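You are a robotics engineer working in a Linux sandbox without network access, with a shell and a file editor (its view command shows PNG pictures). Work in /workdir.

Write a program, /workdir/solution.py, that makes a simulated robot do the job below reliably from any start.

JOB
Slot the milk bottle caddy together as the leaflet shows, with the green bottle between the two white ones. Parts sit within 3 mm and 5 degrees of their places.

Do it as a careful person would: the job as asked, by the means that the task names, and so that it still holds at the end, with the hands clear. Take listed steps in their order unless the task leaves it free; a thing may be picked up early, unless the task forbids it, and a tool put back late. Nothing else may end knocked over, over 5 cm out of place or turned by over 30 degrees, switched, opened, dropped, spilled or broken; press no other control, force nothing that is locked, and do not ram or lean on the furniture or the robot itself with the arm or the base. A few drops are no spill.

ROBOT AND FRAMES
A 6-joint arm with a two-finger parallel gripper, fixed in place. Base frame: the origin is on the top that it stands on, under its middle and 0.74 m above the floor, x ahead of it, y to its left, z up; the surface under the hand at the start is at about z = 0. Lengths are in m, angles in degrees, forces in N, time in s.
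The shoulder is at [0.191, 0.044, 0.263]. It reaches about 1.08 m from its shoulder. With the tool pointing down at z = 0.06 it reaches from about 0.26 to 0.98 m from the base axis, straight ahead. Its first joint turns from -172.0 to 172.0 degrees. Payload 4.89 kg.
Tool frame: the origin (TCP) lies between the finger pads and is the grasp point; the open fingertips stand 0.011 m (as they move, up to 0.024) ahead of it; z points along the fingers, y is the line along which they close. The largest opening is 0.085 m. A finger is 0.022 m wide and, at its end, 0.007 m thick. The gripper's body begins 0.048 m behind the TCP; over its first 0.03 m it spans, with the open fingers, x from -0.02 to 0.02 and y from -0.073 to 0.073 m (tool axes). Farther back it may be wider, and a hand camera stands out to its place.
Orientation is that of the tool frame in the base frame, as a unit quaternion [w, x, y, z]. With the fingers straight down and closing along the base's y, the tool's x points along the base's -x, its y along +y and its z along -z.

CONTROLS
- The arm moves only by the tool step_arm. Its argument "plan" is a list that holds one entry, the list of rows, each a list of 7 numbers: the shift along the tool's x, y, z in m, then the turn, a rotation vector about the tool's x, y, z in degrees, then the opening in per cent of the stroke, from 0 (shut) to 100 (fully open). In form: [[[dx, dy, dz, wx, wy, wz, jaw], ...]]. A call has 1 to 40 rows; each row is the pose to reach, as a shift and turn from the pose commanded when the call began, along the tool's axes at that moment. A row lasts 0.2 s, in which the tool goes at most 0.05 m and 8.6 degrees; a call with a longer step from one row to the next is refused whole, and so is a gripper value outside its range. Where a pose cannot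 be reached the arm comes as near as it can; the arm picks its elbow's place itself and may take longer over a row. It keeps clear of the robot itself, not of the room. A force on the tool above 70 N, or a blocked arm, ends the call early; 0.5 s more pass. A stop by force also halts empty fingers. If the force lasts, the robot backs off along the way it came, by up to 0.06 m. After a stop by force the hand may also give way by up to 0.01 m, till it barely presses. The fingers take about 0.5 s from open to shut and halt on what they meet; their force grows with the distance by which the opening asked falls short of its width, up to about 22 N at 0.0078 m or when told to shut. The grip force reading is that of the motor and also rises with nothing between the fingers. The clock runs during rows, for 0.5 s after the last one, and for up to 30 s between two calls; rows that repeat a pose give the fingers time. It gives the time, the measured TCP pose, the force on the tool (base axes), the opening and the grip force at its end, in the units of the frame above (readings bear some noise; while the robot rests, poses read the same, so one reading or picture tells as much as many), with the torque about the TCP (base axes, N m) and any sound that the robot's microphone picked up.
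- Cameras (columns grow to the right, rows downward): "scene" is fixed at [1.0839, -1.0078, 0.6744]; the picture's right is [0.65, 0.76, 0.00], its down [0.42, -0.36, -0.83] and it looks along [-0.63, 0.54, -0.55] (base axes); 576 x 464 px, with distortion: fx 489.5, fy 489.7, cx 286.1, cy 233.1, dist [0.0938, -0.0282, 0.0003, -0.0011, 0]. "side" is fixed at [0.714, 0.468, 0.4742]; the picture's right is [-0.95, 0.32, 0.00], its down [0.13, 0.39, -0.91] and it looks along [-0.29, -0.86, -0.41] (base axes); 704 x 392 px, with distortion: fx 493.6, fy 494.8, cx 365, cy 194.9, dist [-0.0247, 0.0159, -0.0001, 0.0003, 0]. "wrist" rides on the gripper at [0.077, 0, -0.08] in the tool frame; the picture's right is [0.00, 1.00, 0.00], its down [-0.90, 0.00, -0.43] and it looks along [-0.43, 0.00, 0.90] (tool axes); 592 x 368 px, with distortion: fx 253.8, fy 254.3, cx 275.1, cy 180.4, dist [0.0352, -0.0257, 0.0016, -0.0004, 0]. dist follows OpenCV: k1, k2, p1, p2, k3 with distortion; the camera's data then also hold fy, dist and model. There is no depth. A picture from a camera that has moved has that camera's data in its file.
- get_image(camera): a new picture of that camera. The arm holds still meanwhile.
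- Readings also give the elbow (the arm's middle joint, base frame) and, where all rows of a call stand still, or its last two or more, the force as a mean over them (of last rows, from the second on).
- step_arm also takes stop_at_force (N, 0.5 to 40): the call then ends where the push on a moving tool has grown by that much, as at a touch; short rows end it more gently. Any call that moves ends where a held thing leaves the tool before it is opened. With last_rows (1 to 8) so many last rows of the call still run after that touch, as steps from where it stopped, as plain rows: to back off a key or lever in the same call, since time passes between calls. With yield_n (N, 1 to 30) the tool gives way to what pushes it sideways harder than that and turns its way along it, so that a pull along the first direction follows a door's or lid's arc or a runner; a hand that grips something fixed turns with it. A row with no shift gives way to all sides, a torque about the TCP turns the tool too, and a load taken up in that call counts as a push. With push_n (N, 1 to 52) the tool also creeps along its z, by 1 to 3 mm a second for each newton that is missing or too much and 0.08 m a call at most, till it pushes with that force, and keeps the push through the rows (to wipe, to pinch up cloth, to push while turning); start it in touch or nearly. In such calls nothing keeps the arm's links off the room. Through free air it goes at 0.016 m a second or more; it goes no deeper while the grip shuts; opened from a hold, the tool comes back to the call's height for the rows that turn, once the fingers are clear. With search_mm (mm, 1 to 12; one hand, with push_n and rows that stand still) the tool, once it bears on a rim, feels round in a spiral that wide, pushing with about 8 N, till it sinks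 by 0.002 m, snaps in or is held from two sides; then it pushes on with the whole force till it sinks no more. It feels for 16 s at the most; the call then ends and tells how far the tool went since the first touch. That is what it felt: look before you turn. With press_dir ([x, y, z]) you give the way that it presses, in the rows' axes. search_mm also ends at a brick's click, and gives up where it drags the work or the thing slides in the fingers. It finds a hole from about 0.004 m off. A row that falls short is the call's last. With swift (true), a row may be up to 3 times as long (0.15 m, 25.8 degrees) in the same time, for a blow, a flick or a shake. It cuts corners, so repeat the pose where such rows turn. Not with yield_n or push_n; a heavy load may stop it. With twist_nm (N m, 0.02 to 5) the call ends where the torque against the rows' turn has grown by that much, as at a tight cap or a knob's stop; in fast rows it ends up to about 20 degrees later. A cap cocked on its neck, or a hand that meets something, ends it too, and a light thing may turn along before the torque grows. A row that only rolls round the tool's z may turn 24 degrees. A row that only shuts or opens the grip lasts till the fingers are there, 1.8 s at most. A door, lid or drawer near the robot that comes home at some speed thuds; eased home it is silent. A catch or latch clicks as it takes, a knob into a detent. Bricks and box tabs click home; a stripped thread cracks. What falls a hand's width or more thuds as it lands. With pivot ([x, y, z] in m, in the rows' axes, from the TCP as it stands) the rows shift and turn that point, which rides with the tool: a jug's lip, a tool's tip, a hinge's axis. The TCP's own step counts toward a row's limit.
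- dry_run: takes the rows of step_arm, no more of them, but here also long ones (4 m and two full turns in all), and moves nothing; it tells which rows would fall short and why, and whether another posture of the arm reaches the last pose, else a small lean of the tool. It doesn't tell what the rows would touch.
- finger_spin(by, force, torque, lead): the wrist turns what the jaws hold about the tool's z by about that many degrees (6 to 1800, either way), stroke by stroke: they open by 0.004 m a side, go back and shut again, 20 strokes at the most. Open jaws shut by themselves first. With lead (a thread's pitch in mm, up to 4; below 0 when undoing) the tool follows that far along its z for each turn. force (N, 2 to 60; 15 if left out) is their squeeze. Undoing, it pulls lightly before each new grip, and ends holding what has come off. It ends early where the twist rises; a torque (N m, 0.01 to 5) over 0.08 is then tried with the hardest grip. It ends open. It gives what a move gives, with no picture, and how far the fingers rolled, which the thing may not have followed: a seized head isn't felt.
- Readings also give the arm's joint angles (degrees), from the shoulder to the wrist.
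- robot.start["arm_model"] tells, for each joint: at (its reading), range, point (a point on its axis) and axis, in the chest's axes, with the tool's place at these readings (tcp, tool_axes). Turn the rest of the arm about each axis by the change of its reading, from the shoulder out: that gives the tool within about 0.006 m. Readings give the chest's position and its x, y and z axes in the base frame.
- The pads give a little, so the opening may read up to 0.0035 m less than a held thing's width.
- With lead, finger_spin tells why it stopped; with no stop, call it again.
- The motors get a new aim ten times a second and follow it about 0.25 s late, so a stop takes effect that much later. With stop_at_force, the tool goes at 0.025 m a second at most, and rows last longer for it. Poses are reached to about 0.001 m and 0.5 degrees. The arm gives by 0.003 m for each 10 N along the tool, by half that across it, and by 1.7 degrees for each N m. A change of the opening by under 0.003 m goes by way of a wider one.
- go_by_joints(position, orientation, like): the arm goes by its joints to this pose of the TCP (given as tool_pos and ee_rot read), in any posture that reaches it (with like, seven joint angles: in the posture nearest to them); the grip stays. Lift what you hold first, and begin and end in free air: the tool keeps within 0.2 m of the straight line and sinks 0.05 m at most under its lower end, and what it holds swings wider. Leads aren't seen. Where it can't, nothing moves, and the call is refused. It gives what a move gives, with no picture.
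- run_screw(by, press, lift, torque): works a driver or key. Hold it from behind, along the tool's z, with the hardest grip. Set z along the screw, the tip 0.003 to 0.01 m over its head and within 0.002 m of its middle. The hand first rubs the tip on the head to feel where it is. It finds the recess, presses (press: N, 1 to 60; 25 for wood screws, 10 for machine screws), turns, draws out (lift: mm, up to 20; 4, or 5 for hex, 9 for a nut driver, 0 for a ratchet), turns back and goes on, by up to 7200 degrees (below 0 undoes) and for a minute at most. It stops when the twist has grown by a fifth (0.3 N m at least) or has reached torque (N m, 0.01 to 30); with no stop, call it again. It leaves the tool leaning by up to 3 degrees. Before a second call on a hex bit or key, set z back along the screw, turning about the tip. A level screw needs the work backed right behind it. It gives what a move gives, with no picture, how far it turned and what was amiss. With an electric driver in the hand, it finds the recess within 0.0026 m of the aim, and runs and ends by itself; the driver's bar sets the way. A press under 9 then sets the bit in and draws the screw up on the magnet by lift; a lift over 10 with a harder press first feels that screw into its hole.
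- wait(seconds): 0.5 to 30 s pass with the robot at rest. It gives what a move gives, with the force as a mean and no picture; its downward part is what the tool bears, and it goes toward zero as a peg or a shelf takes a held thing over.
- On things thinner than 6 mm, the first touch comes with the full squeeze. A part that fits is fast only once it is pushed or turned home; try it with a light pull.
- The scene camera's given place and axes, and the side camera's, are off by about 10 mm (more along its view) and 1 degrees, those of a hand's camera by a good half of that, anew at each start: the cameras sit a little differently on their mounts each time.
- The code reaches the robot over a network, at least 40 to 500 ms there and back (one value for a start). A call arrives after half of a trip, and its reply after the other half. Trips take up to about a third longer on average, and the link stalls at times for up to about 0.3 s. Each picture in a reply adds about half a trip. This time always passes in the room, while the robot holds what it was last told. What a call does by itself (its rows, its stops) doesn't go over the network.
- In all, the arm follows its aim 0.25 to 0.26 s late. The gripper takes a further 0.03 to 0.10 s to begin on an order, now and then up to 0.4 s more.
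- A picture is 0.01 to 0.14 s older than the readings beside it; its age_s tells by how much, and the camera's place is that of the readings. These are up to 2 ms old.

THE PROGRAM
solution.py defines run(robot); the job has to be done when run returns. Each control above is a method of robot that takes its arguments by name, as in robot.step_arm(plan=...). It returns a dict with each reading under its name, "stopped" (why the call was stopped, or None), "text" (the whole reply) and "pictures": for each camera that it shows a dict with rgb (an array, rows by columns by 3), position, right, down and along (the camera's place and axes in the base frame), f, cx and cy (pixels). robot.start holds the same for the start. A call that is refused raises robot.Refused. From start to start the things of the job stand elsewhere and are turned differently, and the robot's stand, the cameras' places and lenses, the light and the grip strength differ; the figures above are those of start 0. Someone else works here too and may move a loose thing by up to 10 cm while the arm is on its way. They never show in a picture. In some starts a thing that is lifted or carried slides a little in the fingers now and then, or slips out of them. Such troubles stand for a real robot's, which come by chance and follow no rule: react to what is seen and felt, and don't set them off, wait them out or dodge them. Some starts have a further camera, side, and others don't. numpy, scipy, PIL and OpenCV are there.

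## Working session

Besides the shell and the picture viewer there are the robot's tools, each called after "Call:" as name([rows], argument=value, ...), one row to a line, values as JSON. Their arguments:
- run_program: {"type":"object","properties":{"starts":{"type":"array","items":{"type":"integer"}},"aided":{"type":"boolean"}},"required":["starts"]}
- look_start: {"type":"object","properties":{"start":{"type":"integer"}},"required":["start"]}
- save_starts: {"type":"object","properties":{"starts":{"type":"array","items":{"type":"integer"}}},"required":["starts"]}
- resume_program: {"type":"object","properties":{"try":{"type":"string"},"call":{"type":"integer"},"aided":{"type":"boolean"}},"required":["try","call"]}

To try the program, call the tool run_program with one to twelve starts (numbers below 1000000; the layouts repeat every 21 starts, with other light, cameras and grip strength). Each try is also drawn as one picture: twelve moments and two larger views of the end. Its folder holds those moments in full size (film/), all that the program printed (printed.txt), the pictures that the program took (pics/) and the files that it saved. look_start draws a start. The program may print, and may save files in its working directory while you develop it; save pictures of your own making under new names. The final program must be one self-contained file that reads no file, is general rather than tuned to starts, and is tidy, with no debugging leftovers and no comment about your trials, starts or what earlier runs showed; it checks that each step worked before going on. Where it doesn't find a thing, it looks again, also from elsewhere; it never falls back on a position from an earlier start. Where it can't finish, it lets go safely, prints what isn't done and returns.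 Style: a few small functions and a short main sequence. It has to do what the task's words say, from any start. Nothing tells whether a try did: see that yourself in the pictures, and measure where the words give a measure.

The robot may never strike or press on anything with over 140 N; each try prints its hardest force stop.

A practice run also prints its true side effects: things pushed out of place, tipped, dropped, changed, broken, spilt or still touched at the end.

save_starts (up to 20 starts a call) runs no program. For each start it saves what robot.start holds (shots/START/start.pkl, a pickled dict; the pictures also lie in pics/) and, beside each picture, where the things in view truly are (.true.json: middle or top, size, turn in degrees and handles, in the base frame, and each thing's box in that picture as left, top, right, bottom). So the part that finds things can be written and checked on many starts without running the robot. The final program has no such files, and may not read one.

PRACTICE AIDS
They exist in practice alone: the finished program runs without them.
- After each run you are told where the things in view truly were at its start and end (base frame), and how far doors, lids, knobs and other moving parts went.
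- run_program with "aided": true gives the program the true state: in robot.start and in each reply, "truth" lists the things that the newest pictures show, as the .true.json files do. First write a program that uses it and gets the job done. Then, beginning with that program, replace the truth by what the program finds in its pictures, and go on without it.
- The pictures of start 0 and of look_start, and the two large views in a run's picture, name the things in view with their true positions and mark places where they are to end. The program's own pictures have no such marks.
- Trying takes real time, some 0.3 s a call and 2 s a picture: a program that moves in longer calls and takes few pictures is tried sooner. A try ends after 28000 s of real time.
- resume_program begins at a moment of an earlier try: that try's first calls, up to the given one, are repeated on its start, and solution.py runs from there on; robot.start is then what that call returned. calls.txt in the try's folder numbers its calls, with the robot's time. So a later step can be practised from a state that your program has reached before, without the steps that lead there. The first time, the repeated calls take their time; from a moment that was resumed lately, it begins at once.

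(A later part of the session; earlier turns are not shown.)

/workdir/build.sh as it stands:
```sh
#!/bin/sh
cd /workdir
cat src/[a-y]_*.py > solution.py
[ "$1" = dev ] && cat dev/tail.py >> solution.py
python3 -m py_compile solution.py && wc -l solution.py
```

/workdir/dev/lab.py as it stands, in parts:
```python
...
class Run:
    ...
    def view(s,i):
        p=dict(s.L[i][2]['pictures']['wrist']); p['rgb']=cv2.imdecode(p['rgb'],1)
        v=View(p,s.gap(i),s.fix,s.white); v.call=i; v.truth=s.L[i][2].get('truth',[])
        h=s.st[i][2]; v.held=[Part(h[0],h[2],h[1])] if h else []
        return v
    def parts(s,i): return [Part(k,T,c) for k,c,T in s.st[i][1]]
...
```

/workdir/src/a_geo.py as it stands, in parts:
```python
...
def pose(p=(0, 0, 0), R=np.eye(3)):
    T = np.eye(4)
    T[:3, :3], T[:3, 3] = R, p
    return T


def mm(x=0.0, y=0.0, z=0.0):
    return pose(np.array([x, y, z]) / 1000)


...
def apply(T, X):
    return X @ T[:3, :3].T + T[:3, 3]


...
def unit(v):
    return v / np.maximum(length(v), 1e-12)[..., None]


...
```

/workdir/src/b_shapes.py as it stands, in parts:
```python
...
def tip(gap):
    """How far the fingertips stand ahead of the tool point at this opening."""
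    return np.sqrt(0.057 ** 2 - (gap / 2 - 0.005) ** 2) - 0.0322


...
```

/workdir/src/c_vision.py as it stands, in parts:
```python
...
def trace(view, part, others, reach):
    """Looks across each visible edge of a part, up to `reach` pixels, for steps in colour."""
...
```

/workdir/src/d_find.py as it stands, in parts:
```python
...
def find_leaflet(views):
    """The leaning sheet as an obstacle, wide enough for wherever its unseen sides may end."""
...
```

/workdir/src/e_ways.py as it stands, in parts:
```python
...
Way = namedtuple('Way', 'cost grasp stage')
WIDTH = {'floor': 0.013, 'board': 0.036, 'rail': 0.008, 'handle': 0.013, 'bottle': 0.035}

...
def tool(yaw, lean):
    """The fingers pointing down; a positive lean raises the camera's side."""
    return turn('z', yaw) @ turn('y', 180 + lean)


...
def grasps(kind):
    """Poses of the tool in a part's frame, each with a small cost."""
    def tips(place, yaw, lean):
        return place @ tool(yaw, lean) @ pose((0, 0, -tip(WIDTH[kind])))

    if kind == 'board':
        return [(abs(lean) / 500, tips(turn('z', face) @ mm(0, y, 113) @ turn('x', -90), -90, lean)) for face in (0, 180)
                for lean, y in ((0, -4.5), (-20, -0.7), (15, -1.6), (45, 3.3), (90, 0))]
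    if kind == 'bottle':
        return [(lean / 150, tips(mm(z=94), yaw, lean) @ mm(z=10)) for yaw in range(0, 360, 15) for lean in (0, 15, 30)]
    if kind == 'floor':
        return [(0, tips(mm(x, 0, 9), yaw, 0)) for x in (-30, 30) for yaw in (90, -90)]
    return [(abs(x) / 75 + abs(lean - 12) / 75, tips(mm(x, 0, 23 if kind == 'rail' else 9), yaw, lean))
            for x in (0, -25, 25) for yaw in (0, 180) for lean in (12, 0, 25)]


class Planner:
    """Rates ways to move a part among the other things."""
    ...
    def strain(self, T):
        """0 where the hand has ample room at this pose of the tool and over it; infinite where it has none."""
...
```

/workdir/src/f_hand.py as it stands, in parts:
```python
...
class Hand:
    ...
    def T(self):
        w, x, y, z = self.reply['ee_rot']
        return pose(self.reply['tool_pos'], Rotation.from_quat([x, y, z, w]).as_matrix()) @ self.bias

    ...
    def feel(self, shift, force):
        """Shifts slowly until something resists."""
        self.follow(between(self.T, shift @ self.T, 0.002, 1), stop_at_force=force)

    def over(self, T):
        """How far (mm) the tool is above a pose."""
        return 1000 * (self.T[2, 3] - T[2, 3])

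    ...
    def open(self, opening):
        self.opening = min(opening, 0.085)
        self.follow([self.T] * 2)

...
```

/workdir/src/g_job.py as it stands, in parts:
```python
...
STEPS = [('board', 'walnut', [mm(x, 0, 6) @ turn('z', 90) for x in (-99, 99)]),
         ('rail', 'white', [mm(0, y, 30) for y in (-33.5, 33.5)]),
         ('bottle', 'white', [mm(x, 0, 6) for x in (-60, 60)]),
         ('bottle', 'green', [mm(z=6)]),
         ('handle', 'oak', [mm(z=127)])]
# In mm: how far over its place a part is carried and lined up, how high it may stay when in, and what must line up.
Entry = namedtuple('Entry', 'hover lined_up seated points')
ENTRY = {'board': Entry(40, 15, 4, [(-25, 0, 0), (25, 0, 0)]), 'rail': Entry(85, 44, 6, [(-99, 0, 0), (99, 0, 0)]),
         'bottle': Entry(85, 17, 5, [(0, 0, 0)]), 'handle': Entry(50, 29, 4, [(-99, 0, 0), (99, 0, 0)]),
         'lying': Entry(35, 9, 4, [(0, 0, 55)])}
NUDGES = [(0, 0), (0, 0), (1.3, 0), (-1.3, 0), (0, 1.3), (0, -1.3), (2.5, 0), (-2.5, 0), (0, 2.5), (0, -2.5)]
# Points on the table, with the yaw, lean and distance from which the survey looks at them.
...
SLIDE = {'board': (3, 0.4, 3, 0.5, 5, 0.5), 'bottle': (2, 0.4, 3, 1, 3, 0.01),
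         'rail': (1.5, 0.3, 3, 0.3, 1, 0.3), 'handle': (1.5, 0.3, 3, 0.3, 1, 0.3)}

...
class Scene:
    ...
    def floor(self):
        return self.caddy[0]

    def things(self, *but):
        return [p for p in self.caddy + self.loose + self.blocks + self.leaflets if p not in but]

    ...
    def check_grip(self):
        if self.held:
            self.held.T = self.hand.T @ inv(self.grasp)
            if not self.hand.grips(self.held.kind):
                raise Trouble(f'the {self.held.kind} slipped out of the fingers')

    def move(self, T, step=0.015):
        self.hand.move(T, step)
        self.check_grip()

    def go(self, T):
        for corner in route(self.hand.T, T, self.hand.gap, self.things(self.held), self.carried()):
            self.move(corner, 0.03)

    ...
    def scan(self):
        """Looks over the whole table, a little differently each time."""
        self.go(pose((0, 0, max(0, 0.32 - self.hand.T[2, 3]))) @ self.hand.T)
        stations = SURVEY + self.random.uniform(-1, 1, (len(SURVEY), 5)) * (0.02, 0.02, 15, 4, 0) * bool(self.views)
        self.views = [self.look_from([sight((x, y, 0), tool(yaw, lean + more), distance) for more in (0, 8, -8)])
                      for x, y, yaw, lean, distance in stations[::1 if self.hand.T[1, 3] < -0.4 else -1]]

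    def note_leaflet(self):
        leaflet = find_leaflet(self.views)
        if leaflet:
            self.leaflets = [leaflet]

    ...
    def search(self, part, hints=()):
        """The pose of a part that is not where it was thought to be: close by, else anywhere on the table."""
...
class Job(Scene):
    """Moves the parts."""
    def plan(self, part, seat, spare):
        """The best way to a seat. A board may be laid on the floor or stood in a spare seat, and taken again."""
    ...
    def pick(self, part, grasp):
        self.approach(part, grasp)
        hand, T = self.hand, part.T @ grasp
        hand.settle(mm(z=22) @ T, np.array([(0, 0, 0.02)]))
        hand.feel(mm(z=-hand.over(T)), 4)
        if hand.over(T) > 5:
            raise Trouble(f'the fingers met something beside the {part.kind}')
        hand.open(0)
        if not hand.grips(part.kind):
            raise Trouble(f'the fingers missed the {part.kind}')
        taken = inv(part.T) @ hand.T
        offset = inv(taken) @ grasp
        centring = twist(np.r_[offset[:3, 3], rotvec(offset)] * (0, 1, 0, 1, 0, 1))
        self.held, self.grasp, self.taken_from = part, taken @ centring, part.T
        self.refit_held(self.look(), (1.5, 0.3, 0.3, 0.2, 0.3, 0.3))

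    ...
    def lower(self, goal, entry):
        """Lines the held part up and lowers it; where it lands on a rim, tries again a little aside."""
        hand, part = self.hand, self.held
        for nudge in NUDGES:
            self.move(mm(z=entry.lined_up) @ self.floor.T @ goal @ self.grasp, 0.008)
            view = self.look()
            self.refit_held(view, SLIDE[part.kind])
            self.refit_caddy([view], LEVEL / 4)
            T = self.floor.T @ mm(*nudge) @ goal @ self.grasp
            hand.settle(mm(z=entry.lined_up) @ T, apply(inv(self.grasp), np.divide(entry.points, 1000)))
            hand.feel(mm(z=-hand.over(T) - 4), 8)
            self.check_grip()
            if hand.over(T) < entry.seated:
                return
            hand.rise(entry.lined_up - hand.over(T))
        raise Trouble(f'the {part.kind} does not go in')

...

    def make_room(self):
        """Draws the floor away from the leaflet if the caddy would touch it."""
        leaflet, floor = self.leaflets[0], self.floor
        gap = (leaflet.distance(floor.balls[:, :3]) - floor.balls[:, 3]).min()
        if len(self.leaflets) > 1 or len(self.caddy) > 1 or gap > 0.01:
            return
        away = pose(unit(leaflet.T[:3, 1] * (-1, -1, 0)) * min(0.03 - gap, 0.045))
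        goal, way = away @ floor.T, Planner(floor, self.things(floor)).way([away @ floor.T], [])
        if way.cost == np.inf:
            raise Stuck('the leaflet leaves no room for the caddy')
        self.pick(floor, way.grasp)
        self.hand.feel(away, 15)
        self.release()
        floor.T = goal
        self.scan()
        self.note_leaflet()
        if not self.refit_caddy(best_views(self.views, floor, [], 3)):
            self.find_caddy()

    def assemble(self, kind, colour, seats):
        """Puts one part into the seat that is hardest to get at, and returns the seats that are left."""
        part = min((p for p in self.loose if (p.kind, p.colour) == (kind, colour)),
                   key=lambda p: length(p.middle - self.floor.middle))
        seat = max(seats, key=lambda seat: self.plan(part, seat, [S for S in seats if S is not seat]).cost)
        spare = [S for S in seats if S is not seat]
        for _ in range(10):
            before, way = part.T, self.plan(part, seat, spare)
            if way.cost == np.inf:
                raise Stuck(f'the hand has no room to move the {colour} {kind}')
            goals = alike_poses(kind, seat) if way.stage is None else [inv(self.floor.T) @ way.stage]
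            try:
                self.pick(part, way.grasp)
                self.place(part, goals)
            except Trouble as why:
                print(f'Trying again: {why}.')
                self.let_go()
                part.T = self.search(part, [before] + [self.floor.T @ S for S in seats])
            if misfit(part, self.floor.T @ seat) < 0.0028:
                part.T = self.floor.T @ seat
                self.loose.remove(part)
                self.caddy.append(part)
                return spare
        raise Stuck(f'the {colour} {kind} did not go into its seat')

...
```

```bash
cd /workdir; cat > /tmp/l1.py <<'E'
exec(open('/workdir/dev/lab.py').read())
R=Run('009_start0')
class RB: start={'ee_rot':[0,0,1,0],'tool_pos':[.4,-.4,.3],'finger_gap':.085}
for idx in ([i for i in R.st if i<=25],[i for i in R.st if i>=44]):
    V=[R.view(i) for i in idx]; L=find_leaflet(V); print(L.T[:3,3],L.T[:3,2],L.boxes)
    P=R.parts(idx[-1] if idx[-1]>30 else 30)
    j=Job(RB); j.caddy=[p for p in P if p.kind=='floor']; j.leaflets=[L]; j.loose=[p for p in P if p.kind not in('floor','leaflet','blocks')]
    for shift in (0,-30):
      L.T=mm(shift)@L.T
      for part in [p for p in P if p.kind=='board']:
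        pl=Planner(part,j.things(part)); print(shift,part.middle,np.array([pl.strain(part.T@g) for c,g in grasps('board')]),[j.plan(part,S,[]).cost for S in STEPS[0][2]])
E
python3 /tmp/l1.py
```

```text
[ 0.3  -0.42  0.  ] [-0.58 -0.08  0.81] [[0.   0.   0.17 0.21 0.   0.17 0.  ]]
0 [ 0.36 -0.82  0.01] [ inf 0.   3.81 0.25  inf  inf  inf  inf  inf  inf] [np.float64(1.3364286310428257), np.float64(1.3364286310428257)]
0 [ 0.35 -0.7   0.01] [ inf 2.93  inf  inf  inf  inf  inf  inf  inf  inf] [np.float64(5.061997109731121), np.float64(5.061997109731121)]
-30 [ 0.36 -0.82  0.01] [1.17 0.    inf 0.18  inf  inf  inf  inf  inf  inf] [np.float64(1.2742443475542666), np.float64(1.2742443475542666)]
-30 [ 0.35 -0.7   0.01] [inf  0. inf inf inf inf inf inf inf inf] [np.float64(2.13), np.float64(2.13)]
[ 0.33 -0.42  0.  ] [-0.58 -0.07  0.81] [[0.   0.   0.17 0.21 0.   0.17 0.  ]]
0 [ 0.36 -0.82  0.01] [ inf 0.64 0.47 0.    inf  inf  inf  inf  inf  inf] [np.float64(1.09), np.float64(1.09)]
0 [ 0.35 -0.7   0.01] [inf inf inf inf inf inf inf inf inf inf] [np.float64(inf), np.float64(inf)]
-30 [ 0.36 -0.82  0.01] [5.72 0.   5.23 0.04  inf  inf  inf  inf  inf  inf] [np.float64(1.1318801009728716), np.float64(1.1318801009728716)]
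-30 [ 0.35 -0.7   0.01] [ inf 0.72  inf  inf  inf  inf  inf  inf  inf  inf] [np.float64(2.8528536859996745), np.float64(2.8528536859996745)]
```

```bash
cd /workdir; python3 - <<'E'
def rep(a,b):
    global s
    assert a in s,a
    s=s.replace(a,b)
s=open('/workdir/src/e_ways.py').read()
rep("((0, -4.5), (-20, -0.7), (15, -1.6), (45, 3.3), (90, 0))","((0, -4.5), (-20, -0.7), (15, -1.6), (45, 3.3), (90, 0), (-35, 1.8))")
rep('''    if kind == 'floor':
        return [(0, tips(mm(x, 0, 9), yaw, 0)) for x in (-30, 30) for yaw in (90, -90)]
    return [(abs(x) / 75 + abs(lean - 12) / 75, tips(mm(x, 0, 23 if kind == 'rail' else 9), yaw, lean))
            for x in (0, -25, 25) for yaw in (0, 180) for lean in (12, 0, 25)]
''','''    return [(abs(x) / 75 + abs(lean - 12) / 75 + z / 40, tips(mm(x, 0, z + lean / 5), yaw, lean))
            for x in (0, -25, 25) for yaw in (0, 180) for lean in (12, 0, 25) for z in ((7, 20) if kind == 'rail' else (3.5,))]
''')
rep("WIDTH = {'floor': 0.013, ","WIDTH = {")
rep("tips(mm(z=94), yaw, lean)","tips(mm(z=93), yaw, lean)")
open('/workdir/src/e_ways.py','w').write(s)
s=open('/workdir/src/g_job.py').read()
i=s.index("    def make_room"); j=s.index("    def assemble")
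s=s[:i]+'''    def make_room(self):
        """Pushes the leaflet back a little while it rests on the floor or stands right against it."""
        for _ in range(2):
            leaflet = self.leaflets[0]
            back = unit(leaflet.T[:3, 1] * (1, 1, 0))
            corners = apply(self.floor.T, np.array(list(product((-0.12, 0.12), (-0.047, 0.047), (0.018,)))))
            overlap = apply(inv(leaflet.T), corners)[:, 1].max() / (leaflet.T[:3, 1] @ back)
            if len(self.leaflets) > 1 or overlap < -0.005:
                return
            tips = apply(leaflet.T, np.array([0, 0, 0.06])) - 0.036 * back
            self.hand.open(0)
            self.go(pose(tips + (0, 0, tip(0))) @ tool(np.degrees(np.arctan2(back[1], back[0])), 0))
            self.hand.feel(pose(back * (0.025 + min(overlap + 0.022, 0.055))), 12)
            self.hand.move(pose((0, 0, 0.04) - 0.06 * back) @ self.hand.T)
            self.scan()
            self.note_leaflet()

'''+s[j:]
rep('''# In mm: how far over its place a part is carried and lined up, how high it may stay when in, and what must line up.
Entry = namedtuple('Entry', 'hover lined_up seated points')
ENTRY = {'board': Entry(40, 15, 4, [(-25, 0, 0), (25, 0, 0)]), 'rail': Entry(85, 44, 6, [(-99, 0, 0), (99, 0, 0)]),
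         'bottle': Entry(85, 17, 5, [(0, 0, 0)]), 'handle': Entry(50, 29, 4, [(-99, 0, 0), (99, 0, 0)]),
         'lying': Entry(35, 9, 4, [(0, 0, 55)])}
''','''# Heights (mm) over its place at which a part is carried, is lined up, counts as in, and may be let go of to look;
# and the points that must line up.
Entry = namedtuple('Entry', 'hover lined_up seated caught points')
ENTRY = {'board': Entry(40, 16, 4, 7, [(-25, 0, 0), (25, 0, 0)]), 'bottle': Entry(85, 19, 5, 8, [(0, 0, 0)]),
         'rail': Entry(90, 52, 6, 15, [(-99, 0, 20), (99, 0, 20)]), 'handle': Entry(55, 34, 4, 12, [(-99, 0, 10), (99, 0, 10)]),
         'lying': Entry(35, 10, 4, 8, [(0, 0, 55)])}
''')
rep("'rail': (1.5, 0.3, 3, 0.3, 1, 0.3), 'handle': (1.5, 0.3, 3, 0.3, 1, 0.3)}","'rail': (1, 0.3, 7, 0.3, 0.5, 0.3), 'handle': (1, 0.3, 5, 0.3, 0.5, 0.3)}")
rep('''        for nudge in NUDGES:
''','''        for attempt, nudge in enumerate(NUDGES):
''')
rep('''            hand.feel(mm(z=-hand.over(T) - 4), 8)
            self.check_grip()
            if hand.over(T) < entry.seated:''','''            hand.feel(mm(z=-hand.over(T) - 7), 8)
            self.check_grip()
            if hand.over(T) < (entry.caught if attempt else entry.seated):''')
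rep("if hand.over(T) > 5:","if hand.over(T) > 7:")
open('/workdir/src/g_job.py','w').write(s)
E
./build.sh dev; cat > dev/res.py <<'E'
import sys,glob,re
for d in sorted(glob.glob(f'/workdir/runs/{sys.argv[1]}_*')):
    print('==',d.split('/')[-1])
    for l in open(d+'/trace.txt'):
        l=l.rstrip()
        m=re.search(r'-> (\d\.\d\d) d',l); e=re.search(r'err \[(.*?)\]',l); f=re.search(r'feel left \[(.*?)\]',l)
        odd=any(w in l for w in ('raised','stop','SOUND','let_go','search','False'+' fix'))
        if m and float(m.group(1))<float(sys.argv[2] if len(sys.argv)>2 else .3): odd=True
        if e and max(abs(float(x)) for x in e.group(1).split())>(5 if 'held' in l else 3): odd=True
        if f and float(f.group(1).split()[2])>11: odd=True
        if 'pick ====' in l: last=l.split('====')[1]
        if odd: print('  ',l[:150],'<'+last if 'feel' in l else '')
E
```

```text
1233 solution.py
```

Call:
run_program(starts=[0,3,4,8], aided=true)

```text
start 0: the program ran to its end; ended at 577 s after 343 calls; force stops 0; side effects: none; picture: runs/010_start0/film.png
truly, at the start (base frame, m): caddy floor middle [0.384, -0.414, 0.009], turned -154.0 degrees; caddy end board middle [0.348, -0.824, 0.01], turned 97.0 degrees; caddy side rail middle [0.394, -0.074, 0.024], turned -178.0 degrees; caddy end board middle [0.333, -0.697, 0.01], turned 97.0 degrees; caddy side rail middle [0.397, -0.015, 0.024], turned -178.0 degrees; caddy handle middle [0.386, -0.137, 0.015], turned -180.0 degrees; white milk bottle middle [0.485, -0.657, 0.054], turned -173.0 degrees; green milk bottle middle [0.507, -0.839, 0.054], turned 164.0 degrees; white milk bottle middle [0.495, -0.742, 0.054], turned -173.0 degrees; caddy leaflet middle [0.176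, -0.439, 0.143], turned 98.0 degrees; caddy board tray middle [0.403, -0.757, 0.007], turned 98.0 degrees
truly, at the end (base frame, m): caddy floor middle [0.383, -0.414, 0.009], turned -153.0 degrees; caddy end board middle [0.472, -0.37, 0.079], turned 117.0 degrees; caddy side rail middle [0.399, -0.444, 0.05], turned -153.0 degrees; caddy end board middle [0.295, -0.459, 0.079], turned 117.0 degrees; caddy side rail middle [0.368, -0.385, 0.05], turned -153.0 degrees; caddy handle middle [0.383, -0.414, 0.138], turned -153.0 degrees; white milk bottle middle [0.331, -0.441, 0.056], turned -160.0 degrees; green milk bottle middle [0.383, -0.415, 0.056], turned 176.0 degrees; white milk bottle middle [0.437, -0.386, 0.056], turned -161.0 degrees; caddy board tray middle [0.403, -0.757, 0.007], turned 98.0 degrees; caddy leaflet middle [0.131, -0.432, 0.133], turned 107.0 degrees
Trying again: the handle is not where it was.
The caddy is together.
calls 344 t 576 cpu 54

start 3: the program ran to its end; ended at 445 s after 290 calls; force stops 0; side effects: none; picture: runs/010_start3/film.png
truly, at the start (base frame, m): caddy floor middle [0.317, -0.443, 0.009], turned 29.0 degrees; caddy end board middle [0.344, -0.87, 0.01], turned 86.0 degrees; caddy side rail middle [0.418, -0.155, 0.024], turned -174.0 degrees; caddy end board middle [0.352, -0.742, 0.01], turned 86.0 degrees; caddy side rail middle [0.412, -0.095, 0.024], turned -174.0 degrees; caddy handle middle [0.406, -0.041, 0.015], turned -161.0 degrees; white milk bottle middle [0.495, -0.557, 0.05], turned -122.0 degrees; green milk bottle middle [0.498, -0.902, 0.054], turned 176.0 degrees; white milk bottle middle [0.505, -0.72, 0.054], turned 42.0 degrees; caddy rail tray middle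 [0.416, -0.135, 0.009], turned 96.0 degrees
truly, at the end (base frame, m): caddy floor middle [0.318, -0.443, 0.009], turned 29.0 degrees; caddy end board middle [0.316, -0.425, 0.024], turned -1.0 degrees; caddy side rail middle [0.418, -0.155, 0.024], turned -174.0 degrees; caddy end board middle [0.231, -0.491, 0.079], turned 119.0 degrees; caddy side rail middle [0.412, -0.095, 0.024], turned -174.0 degrees; caddy handle middle [0.406, -0.041, 0.015], turned -161.0 degrees; white milk bottle middle [0.495, -0.557, 0.05], turned -122.0 degrees; green milk bottle middle [0.498, -0.902, 0.054], turned 176.0 degrees; white milk bottle middle [0.505, -0.72, 0.054], turned 42.0 degrees; caddy board tray middle [0.409, -0.81, 0.007], turned 86.0 degrees; caddy leaflet middle [0.051, -0.502, 0.133], turned 98.0 degrees
Trying again: the board slipped out of the fingers.
Trying again: the fingers met something beside the board.
Trying again: the fingers met something beside the board.
Trying again: the fingers met something beside the board.
Trying again: the fingers met something beside the board.
Trying again: the fingers met something beside the board.
Trying again: the fingers met something beside the board.
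Trying again: the fingers met something beside the board.
Trying again: the fingers met something beside the board.
Trying again: the fingers met something beside the board.
Not finished: the walnut board did not go into its seat. Still loose: walnut board, white rail, white rail, white bottle, white bottle, green bottle, oak handle
calls 291 t 444 cpu 53

start 4: the program ran to its end; ended at 487 s after 315 calls; force stops 0; side effects: none; picture: runs/010_start4/film.png
truly, at the start (base frame, m): caddy floor middle [0.37, -0.454, 0.009], turned -141.0 degrees; caddy end board middle [0.339, -0.821, 0.01], turned 88.0 degrees; caddy side rail middle [0.375, -0.05, 0.024], turned -173.0 degrees; caddy end board middle [0.343, -0.693, 0.01], turned 88.0 degrees; caddy side rail middle [0.368, 0.01, 0.024], turned -173.0 degrees; caddy handle middle [0.374, -0.098, 0.015], turned -161.0 degrees; white milk bottle middle [0.499, -0.677, 0.054], turned 178.0 degrees; green milk bottle middle [0.512, -0.861, 0.054], turned 39.0 degrees; white milk bottle middle [0.521, -0.765, 0.054], turned 70.0 degrees; caddy leaflet middle [0.077, -0.501, 0.133], turned 98.0 degrees
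truly, at the end (base frame, m): caddy floor middle [0.372, -0.453, 0.009], turned -141.0 degrees; caddy end board middle [0.448, -0.391, 0.079], turned -51.0 degrees; caddy side rail middle [0.393, -0.479, 0.05], turned -141.0 degrees; caddy end board middle [0.295, -0.515, 0.079], turned 129.0 degrees; caddy side rail middle [0.351, -0.427, 0.05], turned -141.0 degrees; caddy handle middle [0.371, -0.453, 0.138], turned -141.0 degrees; white milk bottle middle [0.325, -0.491, 0.056], turned -162.0 degrees; green milk bottle middle [0.372, -0.452, 0.056], turned 38.0 degrees; white milk bottle middle [0.419, -0.415, 0.056], turned 94.0 degrees; caddy board tray middle [0.402, -0.759, 0.007], turned 88.0 degrees; caddy leaflet middle [0.077, -0.501, 0.133], turned 98.0 degrees
The caddy is together.
calls 316 t 487 cpu 41

start 8: the program ran to its end; ended at 41 s after 26 calls; force stops 0; side effects: none; picture: runs/010_start8/film.png
truly, at the start (base frame, m): caddy floor middle [0.265, -0.415, 0.009], turned -88.0 degrees; caddy end board middle [0.281, -0.832, 0.01], turned 90.0 degrees; caddy side rail middle [0.376, -0.09, 0.024], turned 178.0 degrees; caddy end board middle [0.281, -0.704, 0.01], turned 90.0 degrees; caddy side rail middle [0.379, -0.03, 0.024], turned 178.0 degrees; caddy handle middle [0.4, 0.034, 0.015], turned 179.0 degrees; white milk bottle middle [0.382, -0.569, 0.05], turned -127.0 degrees; green milk bottle middle [0.451, -0.774, 0.054], turned 124.0 degrees; white milk bottle middle [0.454, -0.662, 0.054], turned 16.0 degrees; caddy leaflet middle [0.028, -0.5, 0.133], turned 102.0 degrees; caddy board tray middle [0.342, -0.768, 0.007], turned 90.0 degrees
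truly, at the end (base frame, m): caddy floor middle [0.265, -0.415, 0.009], turned -88.0 degrees; caddy end board middle [0.281, -0.832, 0.01], turned 90.0 degrees; caddy side rail middle [0.376, -0.09, 0.024], turned 178.0 degrees; caddy end board middle [0.281, -0.704, 0.01], turned 90.0 degrees; caddy side rail middle [0.379, -0.03, 0.024], turned 178.0 degrees; caddy handle middle [0.4, 0.034, 0.015], turned 179.0 degrees; white milk bottle middle [0.382, -0.569, 0.05], turned -127.0 degrees; green milk bottle middle [0.451, -0.774, 0.054], turned 124.0 degrees; white milk bottle middle [0.454, -0.662, 0.054], turned 16.0 degrees; caddy leaflet middle [0.028, -0.5, 0.133], turned 102.0 degrees; caddy board tray middle [0.342, -0.768, 0.007], turned 90.0 degrees; caddy rail tray middle [0.377, -0.07, 0.009], turned 88.0 degrees
Not finished: the arm fell short. Still loose: nothing
calls 27 t 41 cpu 7
```

```bash
cd /workdir && ls && wc -l src/*.py && cat src/a_geo.py src/b_shapes.py src/c_vision.py
```

```text
__pycache__
build.sh
dev
pics
runs
shots
solution.py
src
start0
   59 src/a_geo.py
  171 src/b_shapes.py
  169 src/c_vision.py
  128 src/d_find.py
  154 src/e_ways.py
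   66 src/f_hand.py
  389 src/g_job.py
 1136 total
"""Slots the milk bottle caddy together: floor, end boards, side rails, bottles, handle.

Every part is found by fitting its edges to pictures of the wrist camera, whose
place on the hand is first measured on the caddy's floor. Poses are 4 x 4 matrices.
"""
from collections import namedtuple
from contextlib import suppress
from copy import copy
from functools import lru_cache
from itertools import combinations, product, takewhile

import cv2
import numpy as np
from numpy.linalg import inv
from scipy.sparse.csgraph import dijkstra
from scipy.spatial.transform import Rotation


# ---------------------------------------------------------------- poses

def pose(p=(0, 0, 0), R=np.eye(3)):
    T = np.eye(4)
    T[:3, :3], T[:3, 3] = R, p
    return T


def mm(x=0.0, y=0.0, z=0.0):
    return pose(np.array([x, y, z]) / 1000)


def turn(axis, degrees):
    return pose(R=cv2.Rodrigues(np.radians(degrees) * np.eye(3)['xyz'.index(axis)])[0])


def twist(v):
    """The pose for a shift (m) and a rotation vector (rad)."""
    return pose(v[:3], cv2.Rodrigues(np.array(v[3:6], float))[0])


def rotvec(T):
    return Rotation.from_matrix(T[:3, :3]).as_rotvec()


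def apply(T, X):
    return X @ T[:3, :3].T + T[:3, 3]


def length(v):
    return np.linalg.norm(v, axis=-1)


def unit(v):
    return v / np.maximum(length(v), 1e-12)[..., None]


def ramp(x, low, high):
    return np.clip((x - low) / (high - low), 0, 1)


# ---------------------------------------------------------------- the parts' shapes (mm)

def mirrored(half):
    return half + [(-x, y) for x, y in half[::-1]]


def bar_outline(height, notch):
    return mirrored([(92.6, 0), (92.6, notch), (105.4, notch), (105.4, 0), (120, 0),
                     (120, height - 3), (117, height)])


def rim_edges(outline, level, side, hole=False):
    """Samples along the edge of a flat face: point, tangent, both faces' normals, sharpness."""
    rows, corners = [], np.c_[outline, np.full(len(outline), level)]
    for a, b in zip(corners, np.roll(corners, -1, 0)):
        along, count = unit(b - a), max(1, round(length(b - a) / 4))
        wall = np.cross(along, (0, 0, -1 if hole else 1))
        rows += [[*(a + (b - a) * (i + 0.5) / count), *along, 0, 0, side, *wall, 1] for i in range(count)]
    return rows


def plate_edges(outline, low, high):
    rows = rim_edges(outline, low, -1) + rim_edges(outline, high, 1)
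    corners = np.c_[outline, np.zeros(len(outline))]
    for a, b, c in zip(np.roll(corners, 1, 0), corners, np.roll(corners, -1, 0)):
        if np.cross(b - a, c - b)[2] > 0:
            walls = unit(np.cross([b - a, c - b], (0, 0, 1)))
            rows += [[*b[:2], z, 0, 0, 1, *walls.ravel(), 1] for z in np.linspace(low + 2, high - 2, 3)]
    return rows


def upright_edges(outline, thickness):
    rows = np.array(plate_edges(outline, -thickness / 2, thickness / 2))
    return np.c_[apply(turn('x', 90), rows[:, :12].reshape(-1, 3)).reshape(-1, 12), rows[:, 12]]


def hole_edges(outline):
    """A bevelled rim shows its top where the eye looks over it, and its foot where the eye sees the wall."""
    top = np.array(rim_edges(outline, 18, 1, hole=True))
    foot, wall = top.copy(), top[:, 9:12]
    foot[:, :3], foot[:, 6:9], top[:, 12] = top[:, :3] + 0.7 * wall - (0, 0, 1.6), wall, 0.5
    return [*top, *foot]


def floor_edges():
    rows = plate_edges(mirrored([(120, -47), (120, 47)]), 0, 18)
    circle = 27.2 * np.exp(2j * np.pi * np.arange(30) / 30)
    for x in (-60, 0, 60):
        rows += hole_edges(np.c_[circle.real + x, circle.imag])
    for x in (-99, 99):
        rows += hole_edges(np.add(mirrored([(7, -26), (7, 26)]), (x, 0)))
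    return rows


def bottle_edges():
    profile = np.array([(0, 0), (22, 0), (25.2, 3), (25.2, 56), (24, 64), (17.5, 79), (17.5, 100), (14, 100), (14, 90)])
    steps = np.diff(profile, axis=0)
    normals = unit(np.c_[steps[:, 1], np.zeros(len(steps)), -steps[:, 0]])
    rows = [[r, 0, z, 0, 1, 0, *normals[i], *normals[i + 1], z == 100]
            for i, (r, z) in enumerate(profile[1:-1]) if z != 79]
    for (r, z), step, n in list(zip(profile, steps, normals))[2:5]:
        facets = [apply(turn('z', a), n) for a in (-5, 5)]
        count = round(length(step) / 4)
        rows += [[r + s * step[0], 0, z + s * step[1], *unit(np.insert(step, 1, 0)), *facets[0], *facets[1], 0]
                 for s in (np.arange(count) + 0.5) / count]
    rows = np.array(rows)
    return np.vstack([np.c_[apply(turn('z', a), rows[:, :12].reshape(-1, 3)).reshape(-1, 12), rows[:, 12]]
                      for a in range(0, 360, 10)])


def box(x, y, z, rounding=0):
    """A box from its ranges: middle, half sizes and the radius of its upright corners, in m."""
    ranges = np.array([x, y, z])
    return np.r_[ranges.mean(1), np.ptp(ranges, axis=1) / 2, rounding] / 1000


BOARD_OUTLINE = mirrored([(25, 0), (25, 12), (47, 12), (47, 64), (38, 64), (38, 44), (29, 44), (29, 66),
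                          (18, 100), (18, 143), (15, 146), (6.4, 146), (6.4, 130)])
EDGES = {'floor': np.array(floor_edges()), 'board': upright_edges(BOARD_OUTLINE, 12),
         'rail': upright_edges(bar_outline(40, 20), 8), 'handle': upright_edges(bar_outline(22, 10), 12),
         'bottle': bottle_edges()}
BOXES = {
    'floor': [box((-120, 120), (-47, 47), (0, 18))],
    'board': [box(x, (-6, 6), z) for x, z in [
        ((-25, 25), (0, 12)), ((-47, 47), (12, 44)), ((-47, -38), (44, 64)), ((38, 47), (44, 64)),
        ((-29, 29), (44, 70)), ((-24, 24), (70, 90)), ((-18, 18), (90, 146))]],
    'rail': [box((-120, 120), (-4, 4), (0, 40))],
    'handle': [box((-120, 120), (-6, 6), (0, 22))],
    'bottle': [box((-25, 25), (-25, 25), (0, 72), 25), box((-18, 18), (-18, 18), (72, 100), 18)],
    'blocks': [box((x - 8, x + 8), (-13, 13), (0, 14)) for x in (-60, 60)],
    'leaflet': [box((-215, 215), (-2, 2), (0, 330))],
}
MIDDLE = {'floor': mm(z=9), 'board': mm(z=60), 'rail': mm(z=20), 'handle': mm(z=11), 'bottle': mm(z=50)}


@lru_cache(None)
def part_balls(kind):
    """Balls (x, y, z, radius) that fill a part."""
    balls = []
    for b in BOXES[kind]:
        r = b[3:6].min()
        axes = [np.linspace(c - h + r, c + h - r, int(2 * (h - r) / max(r, 0.012)) + 1 + (h > r))
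                for c, h in zip(b[:3], b[3:6])]
        balls += [(*p, r) for p in product(*axes)]
    return np.array(balls)


def moved(T, balls):
    return np.c_[apply(T, balls[:, :3]), balls[:, 3]]


def room(balls, parts):
    """The gap between each ball and the nearest part or the table."""
    return np.min([balls[:, 2]] + [p.distance(balls[:, :3]) for p in parts], axis=0) - balls[:, 3]


class Part:
    def __init__(self, kind, T, colour=None):
        self.kind, self.T, self.colour, self.boxes = kind, T, colour, np.array(BOXES[kind])

    def at(self, T):
        return Part(self.kind, T, self.colour)

    @property
    def middle(self):
        return (self.T @ MIDDLE[self.kind])[:3, 3]

    @property
    def balls(self):
        return moved(self.T, part_balls(self.kind))

    def distance(self, X):
        """Signed distance of points from the part."""
        b = self.boxes
        q = np.abs(apply(inv(self.T), X)[:, None] - b[:, :3]) - b[:, 3:6]
        flat = q[..., :2] + b[:, 6:]
        d = np.stack([length(np.maximum(flat, 0)) + np.minimum(flat.max(-1), 0) - b[:, 6], q[..., 2]], -1)
        return (length(np.maximum(d, 0)) + np.minimum(d.max(-1), 0)).min(1)

    def overlaps(self, other):
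        return other.distance(self.middle[None])[0] < 0.004

    def hides(self, X, eye, grow):
        """Whether the part, grown by this much, stands between the eye and the points."""
        b, back = self.boxes, inv(self.T)
        half = b[:, 3:6] + grow - 0.25 * b[:, 6:] * (1, 1, 0)
        start, ray = apply(back, eye), apply(back, X)[:, None] - apply(back, eye) + 1e-9
        a, c = (b[:, :3] - half - start) / ray, (b[:, :3] + half - start) / ray
        enter, leave = np.minimum(a, c).max(-1), np.maximum(a, c).min(-1)
        return ((enter < leave) & (enter < 1) & (leave > 0)).any(1)


def tip(gap):
    """How far the fingertips stand ahead of the tool point at this opening."""
    return np.sqrt(0.057 ** 2 - (gap / 2 - 0.005) ** 2) - 0.0322


@lru_cache(None)
def hand_balls(gap):
    """The gripper and its camera as balls (x, y, z, radius) in the tool's frame."""
    g, t = gap * 500, tip(gap) * 1000
    side = [(x, g + 3.5, t - 3.5 - z, 3.5) for x in (-7.5, 0, 7.5) for z in (0, 7)]
    side += [(x, g + 6.5, t - z, 6.5) for x in (-5, 5) for z in (13, 22, 31)]
    side += [(x, g + 7, t - 44, 8) for x in (-7, 7)]
    side += [(0, y, z, 9) for y, z in np.linspace((g + 22, t - 47), (60, -78), 6)]
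    side += [(x, y, z, 8) for x in (-12, 12) for y, z in np.linspace((g + 6, t - 52), (16, -56), 3)]
    side += [(0, 22, -68, 21), (0, 45, -84, 14), (-43, 8, -88, 12), (-43, 8, -105, 12), (77, 4, -96, 20)]
    body = [(0, 0, z, 40) for z in range(-115, -260, -24)] + [(50, 0, -112, 10)]
    return np.array(side + [(x, -y, z, r) for x, y, z, r in side] + body) / 1000


# ---------------------------------------------------------------- seeing

MOUNT = mm(76.6, 0, -80) @ turn('y', -25.46) @ turn('z', 90)
Trace = namedtuple('Trace', 'view points pixels normals offsets weights')


class View:
    """A picture of the wrist camera. Its given place is corrected by `fix`."""

    def __init__(self, picture, gap, fix, white=None):
        axes = np.array([picture['right'], picture['down'], picture['along']]).T
        self.given = pose(picture['position'], Rotation.from_matrix(axes).as_matrix())
        self.focal = np.array([picture['f'], picture['fy']])
        self.centre, self.dist = np.array([picture['cx'], picture['cy']]), np.array(picture['dist'])
        self.raw, self.gap, self.held = picture['rgb'], max(gap, 0), []
        self.adjust(fix, np.full(3, 160) if white is None else white)

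    def adjust(self, fix, white):
        self.T, self.rgb = self.given @ fix, (self.raw / white).astype(np.float32)
        self.clear = np.ones(self.raw.shape[:2], np.float32)
        balls = hand_balls(round(self.gap, 3))
        X = apply(self.given @ inv(MOUNT), balls[:, :3])
        for u, depth, r in zip(self.project(X), apply(inv(self.T), X)[:, 2], balls[:, 3]):
            if depth > 0.04:
                cv2.circle(self.clear, u.astype(int).tolist(), int(self.focal[0] * (r + 0.002) / depth), 0, -1)

    def project(self, X, camera=None):
        q = apply(inv(self.T if camera is None else camera), X)
        x, y = np.moveaxis(q[..., :2] / np.maximum(q[..., 2:], 1e-4), -1, 0)
        k1, k2, p1, p2, k3 = self.dist
        r = np.minimum(x * x + y * y, 2.5)
        g = 1 + r * (k1 + r * (k2 + r * k3)) + 2 * np.clip(p1 * y + p2 * x, -0.01, 0.01)
        return np.stack([x * g + p2 * r, y * g + p1 * r], -1) * self.focal + self.centre

    def colours(self, u):
        return cv2.remap(self.rgb, u.astype(np.float32), None, cv2.INTER_CUBIC, borderMode=cv2.BORDER_REPLICATE)

    def shows(self, u):
        inside = ((u > 2) & (u < np.array(self.clear.shape[::-1]) - 3)).all(-1)
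        column, row = np.moveaxis(np.where(inside[..., None], u, 0).astype(int), -1, 0)
        return inside & (self.clear[row, column] > 0)


def table_colour(views):
    pixels = np.vstack([v.raw[:200:4, ::4].reshape(-1, 3) for v in views]).astype(float)
    light = pixels.sum(1)
    return np.median(pixels[(light > np.percentile(light, 55)) & (light < np.percentile(light, 90))], axis=0)


def likeness(rgb, colour):
    """From 0 to 1: how well pixels, scaled so that the table is white, suit a part's colour."""
    r, g, b = np.moveaxis(np.maximum(rgb, 0), -1, 0)
    warm, green = (r - b) / (r + b + 0.04), (2 * g - r - b) / (2 * g + r + b + 0.08)
    if colour == 'green':
        return ramp(green, 0.04, 0.1)
    if colour == 'white':
        return ramp(warm, 0.2, 0.13) * ramp(green, 0.07, 0.04) * ramp(g, 0.15, 0.3) * (0.5 + ramp(warm, 0, 0.03) / 2)
    return ramp(warm, 0.08, 0.2)


def visible_edges(part, eye):
    """Points and tangents (part's frame) of the edges that face the eye; on its outline, also the way out."""
    X, along, first, second, sharp = np.split(EDGES[part.kind], [3, 6, 9, 12], axis=1)
    rays = unit(apply(inv(part.T), eye) - X / 1000)
    facing = np.sort([(first * rays).sum(1), (second * rays).sum(1)], axis=0)
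    grazing = 0.1 * sharp[:, 0]
    outline = (facing[0] < grazing) & (facing[1] > grazing)
    keep = outline | (facing[0] > grazing) & (sharp[:, 0] == 1)
    out = unit(first + second)
    return ((X - 0.3 * sharp * out) / 1000)[keep], along[keep], (out * outline[:, None])[keep]


def trace(view, part, others, reach):
    """Looks across each visible edge of a part, up to `reach` pixels, for steps in colour."""
    eye = view.T[:3, 3]
    X, along, out = visible_edges(part, eye)
    W = apply(part.T, X)
    keep = view.shows(view.project(W)) & ~part.hides(W, eye, -0.002)
    for other in others + view.held:
        keep &= ~other.hides(W, eye, 0.0005)
    if keep.sum() < 3:
        return None
    W, along, out = W[keep], along[keep] @ part.T[:3, :3].T, out[keep] @ part.T[:3, :3].T
    u = view.project(W)
    t = unit(view.project(W + 1e-4 * along) - u)
    n = t[:, ::-1] * (1, -1)
    n *= np.where(((view.project(W + 1e-4 * out) - u) * n).sum(1) < 0, -1, 1)[:, None]
    s = np.arange(-reach - 2, reach + 2.1, 0.5)
    strip = np.mean([view.colours((u + k * t)[:, None] + s[:, None] * n[:, None]) for k in (-1, 0, 1)], axis=0)
    slope = length(strip[:, 2:] - strip[:, :-2])
    before, here, after = slope[:, 2:-4], slope[:, 3:-3], slope[:, 4:-2]
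    offsets = s[4:-4] + 0.25 * (before - after) / np.minimum(before - 2 * here + after, -1e-6)
    alike = likeness(strip, part.colour)
    beyond = np.where(out.any(1)[:, None], 1 - 0.5 * alike[:, 8:], alike[:, 8:])
    weights = ((here > before) & (here >= after)) * here ** 2 / (here ** 2 + 0.07 ** 2) * alike[:, :-8] * beyond
    best = np.argsort(-weights, axis=1)[:, :4]
    return Trace(view, W, u, n, np.take_along_axis(offsets, best, 1), np.take_along_axis(weights, best, 1))


def agreement(traces, width=0.8):
    """The share of the expected edges that are seen in their place."""
    seen = [(t.weights * np.exp(-0.5 * (t.offsets / width) ** 2)).max(1) for t in traces if t]
    return np.concatenate(seen).sum() / (sum(map(len, seen)) + 5) if seen else 0.0


def best_step(traces, predict, now, widths, starts):
    """Moves the unknowns (in standard deviations of their prior) to where the edges agree best."""
    J = np.vstack([np.array([((predict(t, 0.01 * e) - t.pixels) * t.normals).sum(1) / 0.01
                             for e in np.eye(len(now))]).T for t in traces])
    every = len(J) // 400 + 1 if starts > 1 else 1
    offsets, weights = (np.vstack(a)[::every] for a in ([t.offsets for t in traces], [t.weights for t in traces]))
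    J, trust = J[::every], every / 1.5 ** 2
    steps = np.random.default_rng(0).normal(size=(starts, len(now))) * (np.arange(starts) > 0)[:, None]
    for width in widths:
        w = weights * np.exp(-0.5 * ((offsets - (steps @ J.T)[..., None]) / width) ** 2)
        support = w.max(-1).sum(-1) * every / 3 - ((steps + now) ** 2).sum(1) / 2
        w = w ** 2 / (w.sum(-1, keepdims=True) + 0.05) * trust
        A = (J.T * w.sum(-1)[:, None]) @ J + np.eye(len(now))
        steps = np.linalg.solve(A, ((w * offsets).sum(-1) @ J - now)[..., None])[..., 0]
    return now + steps[support.argmax()]


def fit(parts, views, others, spread, frame=None, reach=10):
    """The rigid motion that best lays parts on their edges in the views, and their agreement there.

    `spread` tells how far they may have shifted (mm) along and turned (degrees) about the axes of `frame`.
    """
    frame = pose(parts[0].middle) if frame is None else frame
    scale, now = np.r_[np.divide(spread[:3], 1000), np.radians(spread[3:])], np.zeros(6)

    def motion(d):
        return frame @ twist(d * scale) @ inv(frame)

    def traces(pixels):
        group = [p.at(motion(now) @ p.T) for p in parts]
        found = [trace(v, p, others + [q for q in group if q is not p], pixels) for v in views for p in group]
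        return [t for t in found if t]

    def predict(t, d):
        return t.view.project(apply(motion(now + d) @ inv(motion(now)), t.points))

    for pixels, widths, starts in ((reach, (3, 2, 2, 1.5, 1.5, 1, 1, 1), 60), (3, (1.2, 1, 0.8, 0.8), 1), (2, (0.7,) * 3, 1)):
        found = traces(pixels)
        if found:
            now = best_step(found, predict, now, widths, starts)
    return motion(now), agreement(traces(2))


def calibrate(floor, views, others, fix, white):
    """Fits the camera's place on the hand together with the floor's pose. Returns the new `fix`."""
    scale = np.r_[0.006, 0.006, 0.008, np.radians([0.7] * 3), 0.015, 0.015, 0.0003, np.radians([0.02, 0.02, 3])]
    start, now = floor.T, np.zeros(12)

    def unknowns(d):
        return fix @ twist((d * scale)[:6]), start @ twist((d * scale)[6:])

    def predict(t, d):
        camera, T = unknowns(now + d)
        return t.view.project(apply(T @ inv(floor.T), t.points), t.view.given @ camera)

    for pixels, starts in ((24, 60), (10, 20), (4, 1), (2, 1), (2, 1)):
        found = [t for t in (trace(v, floor, others, pixels) for v in views) if t]
        now = best_step(found, predict, now, np.geomspace(pixels / 3, max(0.7, pixels / 12), 10), starts)
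        camera, floor.T = unknowns(now)
        for view in views:
            view.adjust(camera, white)
    return camera
```

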